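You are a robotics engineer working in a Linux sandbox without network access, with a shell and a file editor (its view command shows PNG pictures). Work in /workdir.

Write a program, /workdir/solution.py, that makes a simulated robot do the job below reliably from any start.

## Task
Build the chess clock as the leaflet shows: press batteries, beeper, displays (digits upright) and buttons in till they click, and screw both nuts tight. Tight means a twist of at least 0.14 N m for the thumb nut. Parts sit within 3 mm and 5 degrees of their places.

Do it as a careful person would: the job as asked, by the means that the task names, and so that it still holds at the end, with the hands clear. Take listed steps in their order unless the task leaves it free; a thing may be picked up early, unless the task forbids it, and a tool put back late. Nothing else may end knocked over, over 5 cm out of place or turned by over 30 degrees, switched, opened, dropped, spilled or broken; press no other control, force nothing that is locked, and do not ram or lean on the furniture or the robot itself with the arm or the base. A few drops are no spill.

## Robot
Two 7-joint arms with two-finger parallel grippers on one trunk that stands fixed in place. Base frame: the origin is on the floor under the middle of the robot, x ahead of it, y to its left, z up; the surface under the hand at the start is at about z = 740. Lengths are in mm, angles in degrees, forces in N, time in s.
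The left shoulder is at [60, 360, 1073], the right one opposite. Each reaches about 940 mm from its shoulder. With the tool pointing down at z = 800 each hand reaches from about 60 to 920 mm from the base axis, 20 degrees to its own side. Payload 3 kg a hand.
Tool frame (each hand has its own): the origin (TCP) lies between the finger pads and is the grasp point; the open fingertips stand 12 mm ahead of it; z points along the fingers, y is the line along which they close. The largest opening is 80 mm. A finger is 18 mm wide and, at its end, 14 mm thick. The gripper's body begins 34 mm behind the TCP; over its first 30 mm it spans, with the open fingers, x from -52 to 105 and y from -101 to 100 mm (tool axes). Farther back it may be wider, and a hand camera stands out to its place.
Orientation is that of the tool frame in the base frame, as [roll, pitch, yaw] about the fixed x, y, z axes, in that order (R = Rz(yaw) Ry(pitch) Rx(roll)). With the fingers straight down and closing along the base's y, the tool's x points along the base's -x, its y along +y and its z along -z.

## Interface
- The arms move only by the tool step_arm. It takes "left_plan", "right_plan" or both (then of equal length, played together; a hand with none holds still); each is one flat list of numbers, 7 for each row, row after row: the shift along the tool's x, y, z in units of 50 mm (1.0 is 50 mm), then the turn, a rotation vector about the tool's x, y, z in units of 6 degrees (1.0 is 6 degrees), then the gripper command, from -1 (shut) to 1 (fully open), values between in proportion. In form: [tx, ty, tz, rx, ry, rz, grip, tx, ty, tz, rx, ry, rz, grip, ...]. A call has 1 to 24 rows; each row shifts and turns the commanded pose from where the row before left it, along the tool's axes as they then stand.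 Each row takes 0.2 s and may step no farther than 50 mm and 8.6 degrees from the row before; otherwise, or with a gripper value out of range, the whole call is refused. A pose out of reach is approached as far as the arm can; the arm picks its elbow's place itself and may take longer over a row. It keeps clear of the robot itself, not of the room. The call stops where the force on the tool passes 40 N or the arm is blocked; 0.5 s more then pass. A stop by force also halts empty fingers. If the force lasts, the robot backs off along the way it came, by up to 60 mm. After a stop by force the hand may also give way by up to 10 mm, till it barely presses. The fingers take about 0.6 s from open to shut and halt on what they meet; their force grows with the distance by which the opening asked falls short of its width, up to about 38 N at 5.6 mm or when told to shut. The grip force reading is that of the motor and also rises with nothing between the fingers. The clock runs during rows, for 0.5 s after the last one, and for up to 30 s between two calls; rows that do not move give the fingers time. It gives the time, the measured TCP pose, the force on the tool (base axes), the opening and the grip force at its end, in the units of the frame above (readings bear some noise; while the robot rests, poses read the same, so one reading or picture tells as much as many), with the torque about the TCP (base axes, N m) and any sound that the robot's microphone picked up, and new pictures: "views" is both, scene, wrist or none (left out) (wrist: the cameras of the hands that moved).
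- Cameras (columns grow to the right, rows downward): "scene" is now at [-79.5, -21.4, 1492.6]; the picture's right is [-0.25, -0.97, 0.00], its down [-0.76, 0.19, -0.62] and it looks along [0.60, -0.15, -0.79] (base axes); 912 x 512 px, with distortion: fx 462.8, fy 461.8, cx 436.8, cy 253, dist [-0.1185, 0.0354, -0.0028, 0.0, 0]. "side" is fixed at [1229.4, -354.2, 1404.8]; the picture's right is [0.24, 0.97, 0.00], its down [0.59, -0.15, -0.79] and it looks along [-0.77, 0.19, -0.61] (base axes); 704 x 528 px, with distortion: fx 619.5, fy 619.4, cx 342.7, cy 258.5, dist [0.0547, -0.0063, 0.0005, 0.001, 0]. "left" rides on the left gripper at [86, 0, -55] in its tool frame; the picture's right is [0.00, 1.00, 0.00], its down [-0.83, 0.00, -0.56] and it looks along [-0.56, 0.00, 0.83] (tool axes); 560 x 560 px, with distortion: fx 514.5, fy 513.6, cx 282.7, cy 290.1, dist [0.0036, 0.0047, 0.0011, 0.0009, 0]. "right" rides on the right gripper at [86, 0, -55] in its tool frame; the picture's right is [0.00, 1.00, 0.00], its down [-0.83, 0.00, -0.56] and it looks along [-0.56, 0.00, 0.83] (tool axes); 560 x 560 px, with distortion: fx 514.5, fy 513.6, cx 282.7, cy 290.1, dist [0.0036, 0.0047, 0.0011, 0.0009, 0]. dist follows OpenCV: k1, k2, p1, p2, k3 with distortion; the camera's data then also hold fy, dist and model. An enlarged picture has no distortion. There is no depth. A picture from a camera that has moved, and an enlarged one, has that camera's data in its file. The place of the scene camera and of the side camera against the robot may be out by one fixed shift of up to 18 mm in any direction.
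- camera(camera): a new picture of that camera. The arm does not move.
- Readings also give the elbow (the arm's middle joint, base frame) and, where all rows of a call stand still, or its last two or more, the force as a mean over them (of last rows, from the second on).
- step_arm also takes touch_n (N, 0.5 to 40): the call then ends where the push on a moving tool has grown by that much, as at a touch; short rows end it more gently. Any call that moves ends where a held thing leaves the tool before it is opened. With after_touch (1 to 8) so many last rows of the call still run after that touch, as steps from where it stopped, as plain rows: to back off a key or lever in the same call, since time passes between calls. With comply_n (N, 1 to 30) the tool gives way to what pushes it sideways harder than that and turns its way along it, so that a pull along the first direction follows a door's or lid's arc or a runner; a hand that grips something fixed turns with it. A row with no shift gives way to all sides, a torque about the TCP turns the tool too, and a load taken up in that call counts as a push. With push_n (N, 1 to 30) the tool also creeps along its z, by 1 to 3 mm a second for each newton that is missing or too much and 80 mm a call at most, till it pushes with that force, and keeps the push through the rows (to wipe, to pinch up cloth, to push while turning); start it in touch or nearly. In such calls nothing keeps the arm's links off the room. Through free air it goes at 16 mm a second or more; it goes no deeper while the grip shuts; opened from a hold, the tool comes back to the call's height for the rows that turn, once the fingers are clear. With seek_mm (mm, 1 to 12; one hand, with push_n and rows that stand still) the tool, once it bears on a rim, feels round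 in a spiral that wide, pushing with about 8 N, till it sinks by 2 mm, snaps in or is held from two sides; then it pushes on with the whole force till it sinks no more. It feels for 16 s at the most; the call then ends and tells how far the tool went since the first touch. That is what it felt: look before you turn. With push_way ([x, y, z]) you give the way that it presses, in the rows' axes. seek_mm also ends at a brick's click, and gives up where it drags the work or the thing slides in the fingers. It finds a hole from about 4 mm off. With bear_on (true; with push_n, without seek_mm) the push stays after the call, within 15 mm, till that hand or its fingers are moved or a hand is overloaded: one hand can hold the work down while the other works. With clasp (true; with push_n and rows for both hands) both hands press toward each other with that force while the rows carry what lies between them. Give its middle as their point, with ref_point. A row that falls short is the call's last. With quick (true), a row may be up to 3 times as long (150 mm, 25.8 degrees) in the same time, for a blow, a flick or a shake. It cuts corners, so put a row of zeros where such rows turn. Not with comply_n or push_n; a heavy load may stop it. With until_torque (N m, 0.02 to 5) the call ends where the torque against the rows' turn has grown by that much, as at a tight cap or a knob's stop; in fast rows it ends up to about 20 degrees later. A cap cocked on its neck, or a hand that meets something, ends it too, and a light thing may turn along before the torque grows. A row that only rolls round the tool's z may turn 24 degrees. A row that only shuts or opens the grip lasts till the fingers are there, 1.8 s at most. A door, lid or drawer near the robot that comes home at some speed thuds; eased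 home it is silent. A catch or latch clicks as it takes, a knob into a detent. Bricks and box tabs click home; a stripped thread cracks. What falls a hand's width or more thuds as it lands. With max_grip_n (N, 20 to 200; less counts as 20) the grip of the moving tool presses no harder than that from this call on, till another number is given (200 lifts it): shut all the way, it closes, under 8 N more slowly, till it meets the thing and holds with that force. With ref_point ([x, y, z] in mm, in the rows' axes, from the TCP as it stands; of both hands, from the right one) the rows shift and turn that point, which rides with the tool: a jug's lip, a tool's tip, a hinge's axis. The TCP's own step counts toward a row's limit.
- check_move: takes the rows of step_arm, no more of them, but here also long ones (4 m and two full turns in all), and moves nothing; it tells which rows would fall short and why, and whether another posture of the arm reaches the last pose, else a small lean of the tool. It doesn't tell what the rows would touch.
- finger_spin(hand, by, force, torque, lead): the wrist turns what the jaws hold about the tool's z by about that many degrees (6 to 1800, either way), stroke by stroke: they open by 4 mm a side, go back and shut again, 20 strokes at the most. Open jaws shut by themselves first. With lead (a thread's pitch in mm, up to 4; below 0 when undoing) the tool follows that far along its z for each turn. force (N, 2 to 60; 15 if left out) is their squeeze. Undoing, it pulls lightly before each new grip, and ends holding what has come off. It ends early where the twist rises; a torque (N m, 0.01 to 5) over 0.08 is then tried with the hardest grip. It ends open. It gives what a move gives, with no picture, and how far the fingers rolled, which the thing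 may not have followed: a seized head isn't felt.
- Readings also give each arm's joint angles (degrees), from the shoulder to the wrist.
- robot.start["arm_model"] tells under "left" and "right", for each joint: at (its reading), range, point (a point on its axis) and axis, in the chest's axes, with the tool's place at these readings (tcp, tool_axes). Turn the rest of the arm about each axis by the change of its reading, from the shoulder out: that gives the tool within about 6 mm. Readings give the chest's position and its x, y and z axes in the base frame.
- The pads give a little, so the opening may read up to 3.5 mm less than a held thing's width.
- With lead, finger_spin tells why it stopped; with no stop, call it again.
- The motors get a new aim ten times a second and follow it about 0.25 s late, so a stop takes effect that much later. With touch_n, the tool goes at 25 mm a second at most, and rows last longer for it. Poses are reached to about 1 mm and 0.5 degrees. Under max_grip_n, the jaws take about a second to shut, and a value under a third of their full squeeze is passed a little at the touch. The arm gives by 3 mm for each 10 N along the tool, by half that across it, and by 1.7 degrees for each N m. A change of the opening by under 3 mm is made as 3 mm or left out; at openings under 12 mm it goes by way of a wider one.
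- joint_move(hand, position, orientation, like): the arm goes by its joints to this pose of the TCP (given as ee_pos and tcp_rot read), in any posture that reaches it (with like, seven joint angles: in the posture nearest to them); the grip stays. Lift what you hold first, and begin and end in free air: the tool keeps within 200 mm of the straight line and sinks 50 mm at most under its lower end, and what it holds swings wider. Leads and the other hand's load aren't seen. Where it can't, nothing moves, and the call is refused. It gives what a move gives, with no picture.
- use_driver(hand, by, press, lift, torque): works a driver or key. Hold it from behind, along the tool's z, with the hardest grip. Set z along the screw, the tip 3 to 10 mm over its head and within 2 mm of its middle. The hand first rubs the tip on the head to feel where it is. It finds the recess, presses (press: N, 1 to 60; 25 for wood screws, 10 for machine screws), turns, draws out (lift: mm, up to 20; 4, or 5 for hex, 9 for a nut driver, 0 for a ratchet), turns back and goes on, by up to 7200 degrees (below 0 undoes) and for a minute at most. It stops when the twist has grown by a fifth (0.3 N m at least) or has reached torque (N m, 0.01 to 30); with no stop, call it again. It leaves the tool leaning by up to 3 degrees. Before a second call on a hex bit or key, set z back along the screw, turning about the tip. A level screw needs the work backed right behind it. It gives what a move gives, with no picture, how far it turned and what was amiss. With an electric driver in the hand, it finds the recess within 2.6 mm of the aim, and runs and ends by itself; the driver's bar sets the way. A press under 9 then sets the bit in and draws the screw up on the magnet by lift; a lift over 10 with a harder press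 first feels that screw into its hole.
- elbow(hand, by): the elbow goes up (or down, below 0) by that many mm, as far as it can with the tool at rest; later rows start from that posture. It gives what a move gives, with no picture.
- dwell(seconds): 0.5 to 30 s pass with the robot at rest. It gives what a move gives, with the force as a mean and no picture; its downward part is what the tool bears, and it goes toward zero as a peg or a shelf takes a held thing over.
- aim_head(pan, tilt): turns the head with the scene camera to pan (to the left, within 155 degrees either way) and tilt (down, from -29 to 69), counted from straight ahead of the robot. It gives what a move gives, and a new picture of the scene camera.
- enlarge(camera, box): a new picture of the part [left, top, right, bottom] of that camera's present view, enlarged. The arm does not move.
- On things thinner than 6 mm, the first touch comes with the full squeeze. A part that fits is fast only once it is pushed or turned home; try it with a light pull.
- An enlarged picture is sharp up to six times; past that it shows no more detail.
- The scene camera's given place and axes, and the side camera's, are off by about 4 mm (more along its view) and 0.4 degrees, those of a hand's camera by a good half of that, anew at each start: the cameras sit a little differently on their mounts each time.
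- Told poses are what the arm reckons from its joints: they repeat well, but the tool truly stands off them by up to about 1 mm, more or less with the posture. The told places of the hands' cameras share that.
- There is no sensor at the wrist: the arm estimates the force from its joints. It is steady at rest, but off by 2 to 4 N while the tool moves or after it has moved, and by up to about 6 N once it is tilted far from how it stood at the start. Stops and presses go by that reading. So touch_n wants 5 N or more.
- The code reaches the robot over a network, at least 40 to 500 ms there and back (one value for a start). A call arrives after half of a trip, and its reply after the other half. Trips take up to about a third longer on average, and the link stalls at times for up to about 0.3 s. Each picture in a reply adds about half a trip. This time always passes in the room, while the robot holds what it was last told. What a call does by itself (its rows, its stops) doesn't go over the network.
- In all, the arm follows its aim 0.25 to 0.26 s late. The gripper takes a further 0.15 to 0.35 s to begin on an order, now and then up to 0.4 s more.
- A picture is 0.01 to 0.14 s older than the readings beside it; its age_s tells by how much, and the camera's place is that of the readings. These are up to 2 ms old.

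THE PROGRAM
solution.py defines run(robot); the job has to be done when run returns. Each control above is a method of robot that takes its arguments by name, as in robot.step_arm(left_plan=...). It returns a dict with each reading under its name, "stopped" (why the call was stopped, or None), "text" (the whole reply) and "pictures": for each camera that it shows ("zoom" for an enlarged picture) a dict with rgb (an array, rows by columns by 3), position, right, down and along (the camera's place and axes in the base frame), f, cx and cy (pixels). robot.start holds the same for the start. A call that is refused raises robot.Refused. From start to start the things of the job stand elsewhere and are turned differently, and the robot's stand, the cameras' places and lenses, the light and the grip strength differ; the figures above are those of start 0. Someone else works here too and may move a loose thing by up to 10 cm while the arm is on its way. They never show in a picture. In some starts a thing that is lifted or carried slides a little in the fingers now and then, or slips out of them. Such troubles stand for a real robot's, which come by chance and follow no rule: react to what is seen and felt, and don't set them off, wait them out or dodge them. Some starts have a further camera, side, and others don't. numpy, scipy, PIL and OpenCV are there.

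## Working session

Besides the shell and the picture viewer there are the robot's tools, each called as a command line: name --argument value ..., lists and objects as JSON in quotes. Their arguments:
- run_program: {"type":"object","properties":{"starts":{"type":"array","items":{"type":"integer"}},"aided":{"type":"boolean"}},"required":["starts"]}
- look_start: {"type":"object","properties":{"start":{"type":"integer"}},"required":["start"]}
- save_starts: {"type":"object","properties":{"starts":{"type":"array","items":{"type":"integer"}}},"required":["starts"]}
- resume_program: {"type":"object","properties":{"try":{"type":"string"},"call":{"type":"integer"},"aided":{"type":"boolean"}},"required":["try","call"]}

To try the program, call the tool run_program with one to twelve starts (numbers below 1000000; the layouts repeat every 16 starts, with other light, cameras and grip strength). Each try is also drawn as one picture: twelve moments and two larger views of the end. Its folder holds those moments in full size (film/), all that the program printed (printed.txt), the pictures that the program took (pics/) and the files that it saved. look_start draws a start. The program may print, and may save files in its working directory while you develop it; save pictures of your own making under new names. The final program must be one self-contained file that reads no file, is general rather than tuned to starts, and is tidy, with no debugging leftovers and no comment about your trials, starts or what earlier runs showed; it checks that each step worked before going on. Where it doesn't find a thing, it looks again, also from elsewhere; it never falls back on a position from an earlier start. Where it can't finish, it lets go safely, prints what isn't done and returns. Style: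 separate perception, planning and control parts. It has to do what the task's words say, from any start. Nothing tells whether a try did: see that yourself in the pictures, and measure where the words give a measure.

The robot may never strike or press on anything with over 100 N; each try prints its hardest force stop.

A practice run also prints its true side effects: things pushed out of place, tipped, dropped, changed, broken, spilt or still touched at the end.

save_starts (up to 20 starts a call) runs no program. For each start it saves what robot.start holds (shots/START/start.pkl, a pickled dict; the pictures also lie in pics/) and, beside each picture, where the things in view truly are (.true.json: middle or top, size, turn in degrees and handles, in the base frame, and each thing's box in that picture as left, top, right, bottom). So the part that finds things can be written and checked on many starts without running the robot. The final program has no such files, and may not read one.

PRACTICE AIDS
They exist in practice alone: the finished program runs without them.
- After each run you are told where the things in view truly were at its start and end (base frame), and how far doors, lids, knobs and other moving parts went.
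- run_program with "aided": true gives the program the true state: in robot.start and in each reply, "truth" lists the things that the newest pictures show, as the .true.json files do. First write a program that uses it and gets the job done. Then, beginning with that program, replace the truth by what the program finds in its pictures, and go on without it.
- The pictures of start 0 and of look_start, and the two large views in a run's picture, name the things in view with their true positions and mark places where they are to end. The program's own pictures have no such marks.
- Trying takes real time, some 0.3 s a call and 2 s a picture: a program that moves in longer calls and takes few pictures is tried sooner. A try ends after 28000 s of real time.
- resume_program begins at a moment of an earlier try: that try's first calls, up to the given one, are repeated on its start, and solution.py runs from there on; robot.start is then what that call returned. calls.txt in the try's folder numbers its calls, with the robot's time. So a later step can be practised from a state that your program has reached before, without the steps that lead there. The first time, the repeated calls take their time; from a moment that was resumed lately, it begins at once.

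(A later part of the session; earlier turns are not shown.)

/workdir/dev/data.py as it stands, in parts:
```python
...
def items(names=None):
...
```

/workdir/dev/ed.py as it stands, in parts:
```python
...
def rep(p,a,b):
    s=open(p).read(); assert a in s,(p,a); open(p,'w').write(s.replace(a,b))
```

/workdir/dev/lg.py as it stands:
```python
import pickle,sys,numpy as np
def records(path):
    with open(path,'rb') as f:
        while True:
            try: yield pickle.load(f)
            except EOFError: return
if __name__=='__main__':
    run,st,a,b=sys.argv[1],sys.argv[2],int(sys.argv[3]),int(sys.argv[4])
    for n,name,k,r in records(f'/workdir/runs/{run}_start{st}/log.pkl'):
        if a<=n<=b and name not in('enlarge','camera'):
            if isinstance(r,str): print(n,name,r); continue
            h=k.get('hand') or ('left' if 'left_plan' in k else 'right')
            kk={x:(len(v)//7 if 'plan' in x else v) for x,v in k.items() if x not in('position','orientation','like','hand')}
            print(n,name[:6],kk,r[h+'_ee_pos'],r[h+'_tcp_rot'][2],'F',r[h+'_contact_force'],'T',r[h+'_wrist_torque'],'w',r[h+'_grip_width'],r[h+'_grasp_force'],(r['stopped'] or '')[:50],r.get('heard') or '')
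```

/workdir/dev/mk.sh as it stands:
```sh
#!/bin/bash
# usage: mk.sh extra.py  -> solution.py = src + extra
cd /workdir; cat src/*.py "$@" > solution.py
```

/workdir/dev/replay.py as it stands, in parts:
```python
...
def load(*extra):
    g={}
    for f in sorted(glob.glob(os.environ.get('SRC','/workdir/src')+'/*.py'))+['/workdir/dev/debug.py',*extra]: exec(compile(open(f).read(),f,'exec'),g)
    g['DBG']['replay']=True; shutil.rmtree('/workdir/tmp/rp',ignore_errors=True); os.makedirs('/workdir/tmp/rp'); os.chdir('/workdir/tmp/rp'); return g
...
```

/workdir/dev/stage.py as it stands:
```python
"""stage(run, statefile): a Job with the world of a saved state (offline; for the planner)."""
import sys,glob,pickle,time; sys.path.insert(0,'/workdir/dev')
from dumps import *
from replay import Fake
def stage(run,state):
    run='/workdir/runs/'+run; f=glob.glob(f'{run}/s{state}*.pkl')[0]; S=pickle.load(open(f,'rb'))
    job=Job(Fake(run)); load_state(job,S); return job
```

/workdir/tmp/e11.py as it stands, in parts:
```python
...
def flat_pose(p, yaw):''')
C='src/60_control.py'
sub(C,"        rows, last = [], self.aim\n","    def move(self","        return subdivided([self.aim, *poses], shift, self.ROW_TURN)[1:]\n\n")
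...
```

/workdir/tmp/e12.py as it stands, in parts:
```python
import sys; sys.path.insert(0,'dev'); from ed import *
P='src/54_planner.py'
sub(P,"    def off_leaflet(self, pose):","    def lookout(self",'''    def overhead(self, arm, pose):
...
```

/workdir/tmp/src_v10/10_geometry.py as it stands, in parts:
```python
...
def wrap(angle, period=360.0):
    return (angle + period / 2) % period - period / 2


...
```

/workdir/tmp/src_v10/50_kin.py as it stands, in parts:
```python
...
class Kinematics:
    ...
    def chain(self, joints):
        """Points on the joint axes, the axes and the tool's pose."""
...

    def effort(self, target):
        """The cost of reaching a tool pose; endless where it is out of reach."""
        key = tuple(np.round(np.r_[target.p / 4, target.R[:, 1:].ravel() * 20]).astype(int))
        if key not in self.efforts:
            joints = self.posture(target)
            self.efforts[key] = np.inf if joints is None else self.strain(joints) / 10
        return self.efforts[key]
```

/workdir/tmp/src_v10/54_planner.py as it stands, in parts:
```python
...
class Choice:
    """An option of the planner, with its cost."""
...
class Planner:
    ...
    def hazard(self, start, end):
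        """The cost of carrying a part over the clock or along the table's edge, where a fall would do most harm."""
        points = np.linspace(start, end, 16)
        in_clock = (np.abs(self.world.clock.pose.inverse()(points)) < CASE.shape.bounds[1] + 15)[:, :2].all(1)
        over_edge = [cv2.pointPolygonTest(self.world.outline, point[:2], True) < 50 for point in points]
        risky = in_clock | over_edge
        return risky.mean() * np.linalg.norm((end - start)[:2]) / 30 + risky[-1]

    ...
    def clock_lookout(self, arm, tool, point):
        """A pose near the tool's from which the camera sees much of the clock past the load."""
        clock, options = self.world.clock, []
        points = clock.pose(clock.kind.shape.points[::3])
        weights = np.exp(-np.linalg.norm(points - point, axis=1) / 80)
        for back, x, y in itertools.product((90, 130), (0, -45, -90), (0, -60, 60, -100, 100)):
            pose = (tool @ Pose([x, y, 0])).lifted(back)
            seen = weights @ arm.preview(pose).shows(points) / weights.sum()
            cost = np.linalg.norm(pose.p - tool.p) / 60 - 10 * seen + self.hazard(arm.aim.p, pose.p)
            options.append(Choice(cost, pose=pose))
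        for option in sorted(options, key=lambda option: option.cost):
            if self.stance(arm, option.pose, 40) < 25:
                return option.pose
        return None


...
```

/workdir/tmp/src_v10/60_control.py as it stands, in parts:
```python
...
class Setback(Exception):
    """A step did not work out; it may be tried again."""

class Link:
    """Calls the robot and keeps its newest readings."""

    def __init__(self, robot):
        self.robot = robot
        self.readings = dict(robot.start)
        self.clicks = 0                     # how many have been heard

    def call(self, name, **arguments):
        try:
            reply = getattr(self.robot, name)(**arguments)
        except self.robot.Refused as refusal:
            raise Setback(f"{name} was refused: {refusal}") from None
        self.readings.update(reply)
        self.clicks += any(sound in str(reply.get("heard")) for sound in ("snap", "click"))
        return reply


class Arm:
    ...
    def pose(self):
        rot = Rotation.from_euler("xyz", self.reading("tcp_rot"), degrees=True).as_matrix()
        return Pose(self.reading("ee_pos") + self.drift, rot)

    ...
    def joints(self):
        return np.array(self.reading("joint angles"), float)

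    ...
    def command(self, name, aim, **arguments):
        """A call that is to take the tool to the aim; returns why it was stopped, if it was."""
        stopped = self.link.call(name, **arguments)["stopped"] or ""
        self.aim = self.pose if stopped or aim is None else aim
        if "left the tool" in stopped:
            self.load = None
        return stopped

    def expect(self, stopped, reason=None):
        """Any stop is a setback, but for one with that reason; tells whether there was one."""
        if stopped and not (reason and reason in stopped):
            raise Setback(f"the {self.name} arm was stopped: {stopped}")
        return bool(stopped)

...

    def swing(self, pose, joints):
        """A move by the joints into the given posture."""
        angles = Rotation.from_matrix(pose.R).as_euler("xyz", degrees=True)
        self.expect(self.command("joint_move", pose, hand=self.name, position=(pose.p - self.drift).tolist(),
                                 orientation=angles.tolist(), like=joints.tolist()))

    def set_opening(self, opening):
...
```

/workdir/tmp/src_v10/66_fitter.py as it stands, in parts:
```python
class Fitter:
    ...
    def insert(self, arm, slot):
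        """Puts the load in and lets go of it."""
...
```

```bash
cd /workdir && timeout 500 python tmp/lo.py 2>&1 | head -30; grep -n "swing" runs/05[013]_*/notes.txt | wc -l; grep -c "joint_move was refused" runs/0[45]*/printed.txt | grep -v ":0"
```

```text
050_start129 [(0.2, 90.0, 0.0, 100.0, 0.63, 4.2), (1.6, 90.0, -45.0, 100.0, 0.47, 4.0)] best seen (0.2, 90.0, 0.0, 100.0, 0.63, 4.2)
050_start130 [(1.2, 90.0, 0.0, 100.0, 0.64, 5.3), (1.8, 90.0, 0.0, -60.0, 0.0, 0.0)] best seen (1.2, 90.0, 0.0, 100.0, 0.64, 5.3)
050_start132 [(-0.9, 90.0, 0.0, 100.0, 0.67, 3.6), (0.5, 130.0, 0.0, 100.0, 0.58, 3.6)] best seen (-0.9, 90.0, 0.0, 100.0, 0.67, 3.6)
050_start135 [(-6.3, 90.0, -45.0, 100.0, 0.84, 0.0), (-5.7, 130.0, -45.0, 100.0, 0.83, 0.0)] best seen (-6.3, 90.0, -45.0, 100.0, 0.84, 0.0)
050_start136 [(1.1, 90.0, 0.0, 100.0, 0.6, 4.8), (1.8, 90.0, 0.0, -60.0, 0.0, 0.0)] best seen (1.1, 90.0, 0.0, 100.0, 0.6, 4.8)
050_start137 [(-3.8, 90.0, 0.0, -100.0, 0.6, 0.0), (-2.2, 90.0, -45.0, -100.0, 0.46, 0.0)] best seen (-3.8, 90.0, 0.0, -100.0, 0.6, 0.0)
051_start128 [(-3.7, 90.0, 0.0, -100.0, 0.59, 0.0), (-2.0, 90.0, -45.0, -100.0, 0.44, 0.0)] best seen (-3.7, 90.0, 0.0, -100.0, 0.59, 0.0)
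051_start134 [(1.4, 90.0, 0.0, 100.0, 0.58, 4.9), (1.8, 90.0, 0.0, -60.0, 0.0, 0.0)] best seen (1.4, 90.0, 0.0, 100.0, 0.58, 4.9)
051_start138 [(0.4, 90.0, 0.0, 100.0, 0.51, 3.3), (1.8, 90.0, 0.0, -60.0, 0.0, 0.0)] best seen (0.4, 90.0, 0.0, 100.0, 0.51, 3.3)
051_start140 [(-4.1, 90.0, 0.0, 100.0, 0.64, 0.0), (-2.5, 90.0, -45.0, 100.0, 0.48, 0.0)] best seen (-4.1, 90.0, 0.0, 100.0, 0.64, 0.0)
051_start144 [(-4.6, 90.0, 0.0, -100.0, 0.69, 0.0), (-3.2, 130.0, 0.0, -100.0, 0.59, 0.0)] best seen (-4.6, 90.0, 0.0, -100.0, 0.69, 0.0)
051_start145 [(-0.4, 130.0, -45.0, 60.0, 0.29, 0.0), (-0.1, 90.0, 0.0, -100.0, 0.64, 4.1)] best seen (0.6, 130.0, -45.0, -100.0, 0.65, 4.3)
051_start147 [(-0.3, 90.0, 0.0, -100.0, 0.64, 3.9), (1.2, 130.0, 0.0, -100.0, 0.54, 3.9)] best seen (-0.3, 90.0, 0.0, -100.0, 0.64, 3.9)
314
runs/041_start51/printed.txt:1
runs/052_start2000/printed.txt:7
runs/052_start2003/printed.txt:1
```

```bash
cd /workdir && python - <<'E'
import pickle,glob,numpy as np
f=sorted(glob.glob('shots/*/start.pkl'))[0]
S=pickle.load(open(f,'rb'))
for k,v in S['arm_model']['left'].items(): print(k,v)
E
sed -n 200,256p runs/053_start2000/calls.txt | cut -c1-200
```

```text
at [17.89, 12.85, 4.95, 109.03, -1.27, 58.16, 23.44]
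range [[-164.0, 164.0], [-99.0, 99.0], [-164.0, 164.0], [6.0, 174.0], [-164.0, 164.0], [-33.0, 179.0], [-209.0, 119.0]]
point [[60.0, 360.0, 0.0], [60.0, 360.0, 0.0], [126.9, 338.4, 308.1], [200.9, 307.0, 289.8], [541.0, 161.9, 157.4], [541.0, 161.9, 157.4], [621.8, 126.9, 50.4]]
axis [[0.0, 0.0, -1.0], [0.3072, 0.9517, 0.0], [-0.2116, 0.0683, -0.975], [0.3861, 0.9222, -0.0192], [-0.7797, 0.3375, 0.5274], [0.3969, 0.9178, -0.0004], [0.0, 0.0005, 1.0]]
slides [False, False, False, False, False, False, False]
tcp [621.8, 126.8, -49.6]
tool_axes [[-1.0, -0.0009, 0.0], [-0.0009, 1.0, -0.0005], [0.0, -0.0005, -1.0]]
200 346.7 s enlarge
201 353.2 s step_arm
202 354.4 s step_arm
203 356.4 s step_arm
204 359.7 s joint_move
205 361.9 s step_arm
206 362.1 s enlarge
207 363.6 s step_arm
208 365.7 s step_arm
209 367.6 s step_arm
210 369.3 s step_arm
211 370.6 s step_arm
212 371.9 s step_arm
213 374.1 s step_arm
214 375.1 s step_arm
215 376.2 s step_arm
216 378.1 s dwell
217 385.0 s step_arm
218 386.1 s step_arm
219 388.0 s dwell
220 393.8 s step_arm
221 394.9 s step_arm
222 396.0 s step_arm
223 397.9 s dwell
224 403.4 s step_arm
225 405.1 s step_arm
226 406.2 s step_arm
227 408.1 s dwell
228 413.8 s step_arm
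229 415.2 s step_arm
230 416.2 s step_arm
231 417.9 s dwell
232 423.5 s step_arm
233 425.1 s step_arm
234 426.2 s step_arm
235 428.1 s dwell
236 433.7 s step_arm
237 435.0 s step_arm
238 435.9 s step_arm
239 437.6 s dwell
240 443.2 s step_arm
241 444.2 s step_arm
242 445.3 s step_arm
243 447.2 s dwell
244 452.6 s step_arm
245 454.3 s dwell
246 459.8 s step_arm
247 462.1 s step_arm
248 463.2 s step_arm
249 468.4 s joint_move
250 469.7 s step_arm
251 470.9 s aim_head
252 471.2 s enlarge
253 471.5 s enlarge
254 471.8 s enlarge
255 472.1 s enlarge
256 472.4 s enlarge
```

```bash
cd /workdir && cat dev/ed.py && python - <<'E'
import sys; sys.path.insert(0,'dev')
from ed import *
rep('src/54_planner.py','''            cost = np.linalg.norm(pose.p - tool.p) / 60 - 10 * seen + self.hazard(arm.aim.p, pose.p)
            options.append(Choice(cost, pose=pose))''','''            cost = np.linalg.norm(pose.p - tool.p) / 60 + self.hazard(arm.aim.p, pose.p)
            options.append(Choice(cost - 10 * seen + 20 * max(0.4 - seen, 0), pose=pose))''')
rep('src/50_kin.py','''    def effort(self, target):''','''    def unwinding(self, joints):
        """Two postures with the upper arm upright and the tool in one place, between which the shoulder unwinds."""
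        forearm = [135, 0, 45, joints[6]]
        return np.r_[joints[0], 0, joints[2], forearm], np.r_[wrap(joints[0] + joints[2]), 0, 0, forearm]

    def effort(self, target):''')
rep('src/60_control.py','''class Link:''','''class Refusal(Setback):
    """The robot has refused a call, and nothing has moved."""


class Link:''')
rep('src/60_control.py','''raise Setback(f"{name} was refused: {refusal}") from None''','''raise Refusal(f"{name} was refused: {refusal}") from None''')
rep('src/60_control.py','''    def swing(self, pose, joints):
        """A move by the joints into the given posture."""
        angles = Rotation.from_matrix(pose.R).as_euler("xyz", degrees=True)
        self.expect(self.command("joint_move", pose, hand=self.name, position=(pose.p - self.drift).tolist(),
                                 orientation=angles.tolist(), like=joints.tolist()))
''','''    def joint_move(self, pose, joints):
        angles = Rotation.from_matrix(pose.R).as_euler("xyz", degrees=True)
        self.expect(self.command("joint_move", pose, hand=self.name, position=(pose.p - self.drift).tolist(),
                                 orientation=angles.tolist(), like=joints.tolist()))

    def swing(self, pose, joints):
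        """A move by the joints into the given posture; if there is no direct way, the shoulder is unwound first."""
        try:
            self.joint_move(pose, joints)
        except Refusal:
            for posture in self.kinematics.unwinding(self.joints):
                self.joint_move(self.kinematics.chain(posture)[2], posture)
            self.joint_move(pose, joints)
''')
E
grep -n "def wrap" -A4 src/10_geometry.py; grep -n "swing" dev/debug.py; grep -n "def start\|start\[" src/*.py | head
```

```text
def sub(p,a,b,new):
    s=open(p).read(); i=s.index(a); j=s.index(b,i) if b else len(s); open(p,'w').write(s[:i]+new+s[j:])
def rep(p,a,b):
    s=open(p).read(); assert a in s,(p,a); open(p,'w').write(s.replace(a,b))
27:def wrap(angle, period=360.0):
28-    return (angle + period / 2) % period - period / 2
29-
30-
31-def heading(v):
108:@wrap_method(Arm,'swing')
110:    note(' swing',r1(self.joints),r1(joints)); old(self,pose,joints)
src/60_control.py:41:        chest = Pose(start["chest position"], np.array(start["chest axes"], float).T)
src/60_control.py:42:        self.kinematics = Kinematics(start["arm_model"][name], chest)
src/60_control.py:47:        self.lens = View(start["pictures"][name])
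```

```bash
cd /workdir && cat dev/replay.py | head -40; ls runs/053_start2000 | head -20; cat tmp/first.py tmp/last.py; grep -n "def run" -A32 dev/debug.py
```

```text
"""python dev/replay.py RUN [extra files]: runs src+extras offline against the logged replies (cwd tmp/rp)."""
import sys,os,glob,pickle,cv2,shutil
def records(run):
    with open(f'{run}/log.pkl','rb') as f:
        while True:
            try: yield pickle.load(f)
            except EOFError: return
class End(BaseException): pass
class Fake:
    class Refused(Exception): pass
    def __init__(s,run,first=0):
        s.run=run; s.L=list(records(run)); s.i=0; s.files=dict(zip([n for n,_,_,r in s.L if not isinstance(r,str) and r['pictures']],sorted({int(os.path.basename(f).split('_')[0]) for f in glob.glob(run+'/pics/*.png')}))); s.start=s.fill(s.L[0]); s.i=first
        if first: s.start={**s.start,**{k:v for k,v in s.L[first][3].items() if k!='pictures'}}
    def fill(s,rec):
        n,_,_,r=rec
        if isinstance(r,str): raise s.Refused(r)
        for c,p in r['pictures'].items(): p['rgb']=cv2.imread(f'{s.run}/pics/{s.files[n]:03d}_{c}.png')[...,::-1]
        return r
    def __getattr__(s,name):
        def call(**k):
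            s.i+=1
            if s.i>=len(s.L) or s.L[s.i][1]!=name: raise End(f'replay ends at {s.i}: wanted {name}, had {s.L[s.i][1] if s.i<len(s.L) else None}')
            return s.fill(s.L[s.i])
        return call
def load(*extra):
    g={}
    for f in sorted(glob.glob(os.environ.get('SRC','/workdir/src')+'/*.py'))+['/workdir/dev/debug.py',*extra]: exec(compile(open(f).read(),f,'exec'),g)
    g['DBG']['replay']=True; shutil.rmtree('/workdir/tmp/rp',ignore_errors=True); os.makedirs('/workdir/tmp/rp'); os.chdir('/workdir/tmp/rp'); return g
if __name__=='__main__':
    run=os.path.abspath(sys.argv[1]); g=load(*[os.path.abspath(f) for f in sys.argv[2:]])
    try: g['run'](Fake(run))
    except End as e: print(e)
calls.txt
d0017_survey.pkl
d0036_survey.pkl
d0062_m.pkl
d0074_h.pkl
d0077_h.pkl
d0092_m.pkl
d0104_h.pkl
d0107_h.pkl
d0122_m.pkl
d0134_h.pkl
d0137_h.pkl
d0159_m.pkl
d0171_h.pkl
d0174_h.pkl
d0200_m.pkl
d0269_survey.pkl
d0276_m.pkl
d0288_h.pkl
d0291_h.pkl
FIRST=0
LAST='put the right display in'
```

```bash
cd /workdir && cat dev/debug.py | tail -60; ls runs/053_start2000 | grep -v "^d0"; dev/lg.py 053 2000 209 217 2>&1 | cut -c1-260
```

```text
    W=job.world; pk=lambda P:(P.p,P.R)
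    S=dict(calls=DBG['calls'],outline=W.outline,things=[('clock' if t is W.clock else t.kind.name,pk(t.pose),t.doubt) for t in W.things],seated=[(s.name,pk(P)) for s,P in W.seated.items()],head=pk(job.inspector.head_correction),
      arms=[dict(cor=pk(a.correction),cast=a.palette.cast,opening=a.opening,aim=pk(a.aim),drift=a.drift,lens=(a.lens.focal,a.lens.centre),kin=a.kinematics.__dict__|dict(efforts={},tool=pk(a.kinematics.tool)),load=a.load and (a.load.kind.name,pk(a.load.pose),a.load.width)) for a in job.crew.arms])
    pickle.dump(S,open(f"s{DBG['calls']:04d}_{tag.replace(' ','_')}.pkl",'wb'))
def load_state(job,S):
    W=job.world; K={k.name:k for k in [CASE,LEAFLET,*TRAYS,*PARTS]}; DBG['calls']=S['calls']; W.outline=S['outline']; job.inspector.head_correction=Pose(*S['head'])
    for n,P in S['seated']: W.seat(next(s for s in SLOTS if s.name==n),Pose(*P))
    for n,P,d in S['things']:
        t=W.clock if n=='clock' else Thing(K[n],None); t.pose,t.doubt=Pose(*P),d; W.things.append(t)
    for a,s in zip(job.crew.arms,S['arms']):
        a.calibrated=True; a.correction=Pose(*s['cor']); a.palette=Palette.__new__(Palette); a.palette.cast=s['cast']; a.opening=s['opening']; a.aim=Pose(*s['aim']); a.drift=s['drift']; a.lens.focal,a.lens.centre=s['lens']
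        a.kinematics.__dict__.update(s['kin']|dict(tool=Pose(*s['kin']['tool'])))
        if s['load']: a.load=Load(Thing(K[s['load'][0]],Pose()),Pose(*s['load'][1]),s['load'][2])
import sys as _sys, builtins as _b
def quiet(f):
    """All prints go to notes.txt; only the last lines are echoed."""
    def g(robot):
        if DBG.get('replay'): return f(robot)
        out=_sys.stdout; _sys.stdout=open('notes.txt','w')
        try: f(robot)
        except Exception: traceback.print_exc(file=_sys.stdout)
        finally: _sys.stdout.close(); _sys.stdout=out; print(''.join(l[:160]+'\n' for l in open('notes.txt').read().split('\n')[-2:-1]))
    return g
@wrap_method(Fitter,'lower')
def _(old,self,arm,slot,tool,frame):
    DBG['ref']=(tool,frame); save_state(DBG['job'],'above '+slot.name); note(' frame',r1(frame.offset_from(self.world.clock.pose))); old(self,arm,slot,tool,frame)
@wrap_method(Arm,'feel')
def _(old,self,shift,force,pace=2.0):
    t=old(self,shift,force,pace)
    if DBG.get('ref') and self.load: tool,frame=DBG['ref']; note('  feel',force,t,r1(frame.R.T@(self.pose.p-tool.p)),'F',r1(self.force),'w',self.width)
    return t
@wrap_method(Job,'__init__')
def _(old,self,robot):
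    old(self,robot); DBG['job']=self
    if 'STATE' in globals(): load_state(self,STATE)
@wrap_method(Job,'install')
def _(old,self,slot):
    note('==',slot.name); old(self,slot); DBG['ref']=None; save_state(self,slot.name)
@wrap_method(Handler,'look_from')
def _(old,self,pick,backs):
    DBG['ref']=None
    if backs[0]>100: note(' pick',pick.thing.kind.name,pick.arm.name,round(pick.cost),r1(pick.thing.centre))
    return old(self,pick,backs)
@wrap_method(Job,'steps')
def _(old,self):
    skip=[s.name for s in SLOTS[:FIRST]]
    for i,(name,action,needed) in enumerate(old(self)):
        if 'STATE' in globals() and (i<3 or any(s.name in name for s in self.world.seated)): continue
        if any(n in name for n in skip): continue
        def traced(action=action):
            try: action()
            except Setback: raise
            except Exception: traceback.print_exc(file=_sys.stdout); raise
        yield name,traced,needed
        if i==2: save_state(self,'begun')
        if name==globals().get('LAST'): return
@wrap_method(Setback,'__init__')
def _(old,self,*a):
    old(self,*a); note(' SB',str(a[0])[:150])
run=quiet(run)
calls.txt
film
film.png
log.pkl
notes.txt
o0017_survey.jpg
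o0036_survey.jpg
o0062_m_battery.jpg
o0065_c.jpg
o0074_h_battery.jpg
o0075_t.jpg
o0077_h_battery.jpg
o0078_t.jpg
o0092_m_battery.jpg
o0095_c.jpg
o0104_h_battery.jpg
o0105_t.jpg
o0107_h_battery.jpg
o0108_t.jpg
o0122_m_beeper.jpg
o0125_c.jpg
o0134_h_beeper.jpg
o0135_t.jpg
o0137_h_beeper.jpg
o0138_t.jpg
o0159_m_board.jpg
o0162_c.jpg
o0171_h_board.jpg
o0172_t.jpg
o0174_h_board.jpg
o0175_t.jpg
o0188_t.jpg
o0200_m_display.jpg
o0206_c.jpg
o0269_survey.jpg
o0276_m_display.jpg
o0279_c.jpg
o0288_h_display.jpg
o0289_t.jpg
o0291_h_display.jpg
o0292_t.jpg
o0310_m_display.jpg
o0313_c.jpg
o0322_h_display.jpg
o0323_t.jpg
o0325_h_display.jpg
o0326_t.jpg
pics
printed.txt
s0053_begun.pkl
s0078_above_left_battery.pkl
s0085_left_battery.pkl
s0108_above_right_battery.pkl
s0115_right_battery.pkl
s0138_above_beeper.pkl
s0152_beeper.pkl
s0175_above_board.pkl
s0188_board.pkl
s0292_above_left_display.pkl
s0301_left_display.pkl
s0326_above_right_display.pkl
s0334_right_display.pkl
solution.py
bash: line 414: dev/lg.py: Permission denied
```

```bash
cd /workdir && dev/mk.sh dev/debug.py tmp/first.py && python -c "
import ast;ast.parse(open('solution.py').read())" && python dev/unused.py
```

```text
long calibrate 36
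local strike left_open
local strike left_open
name left_open
name left_open
```

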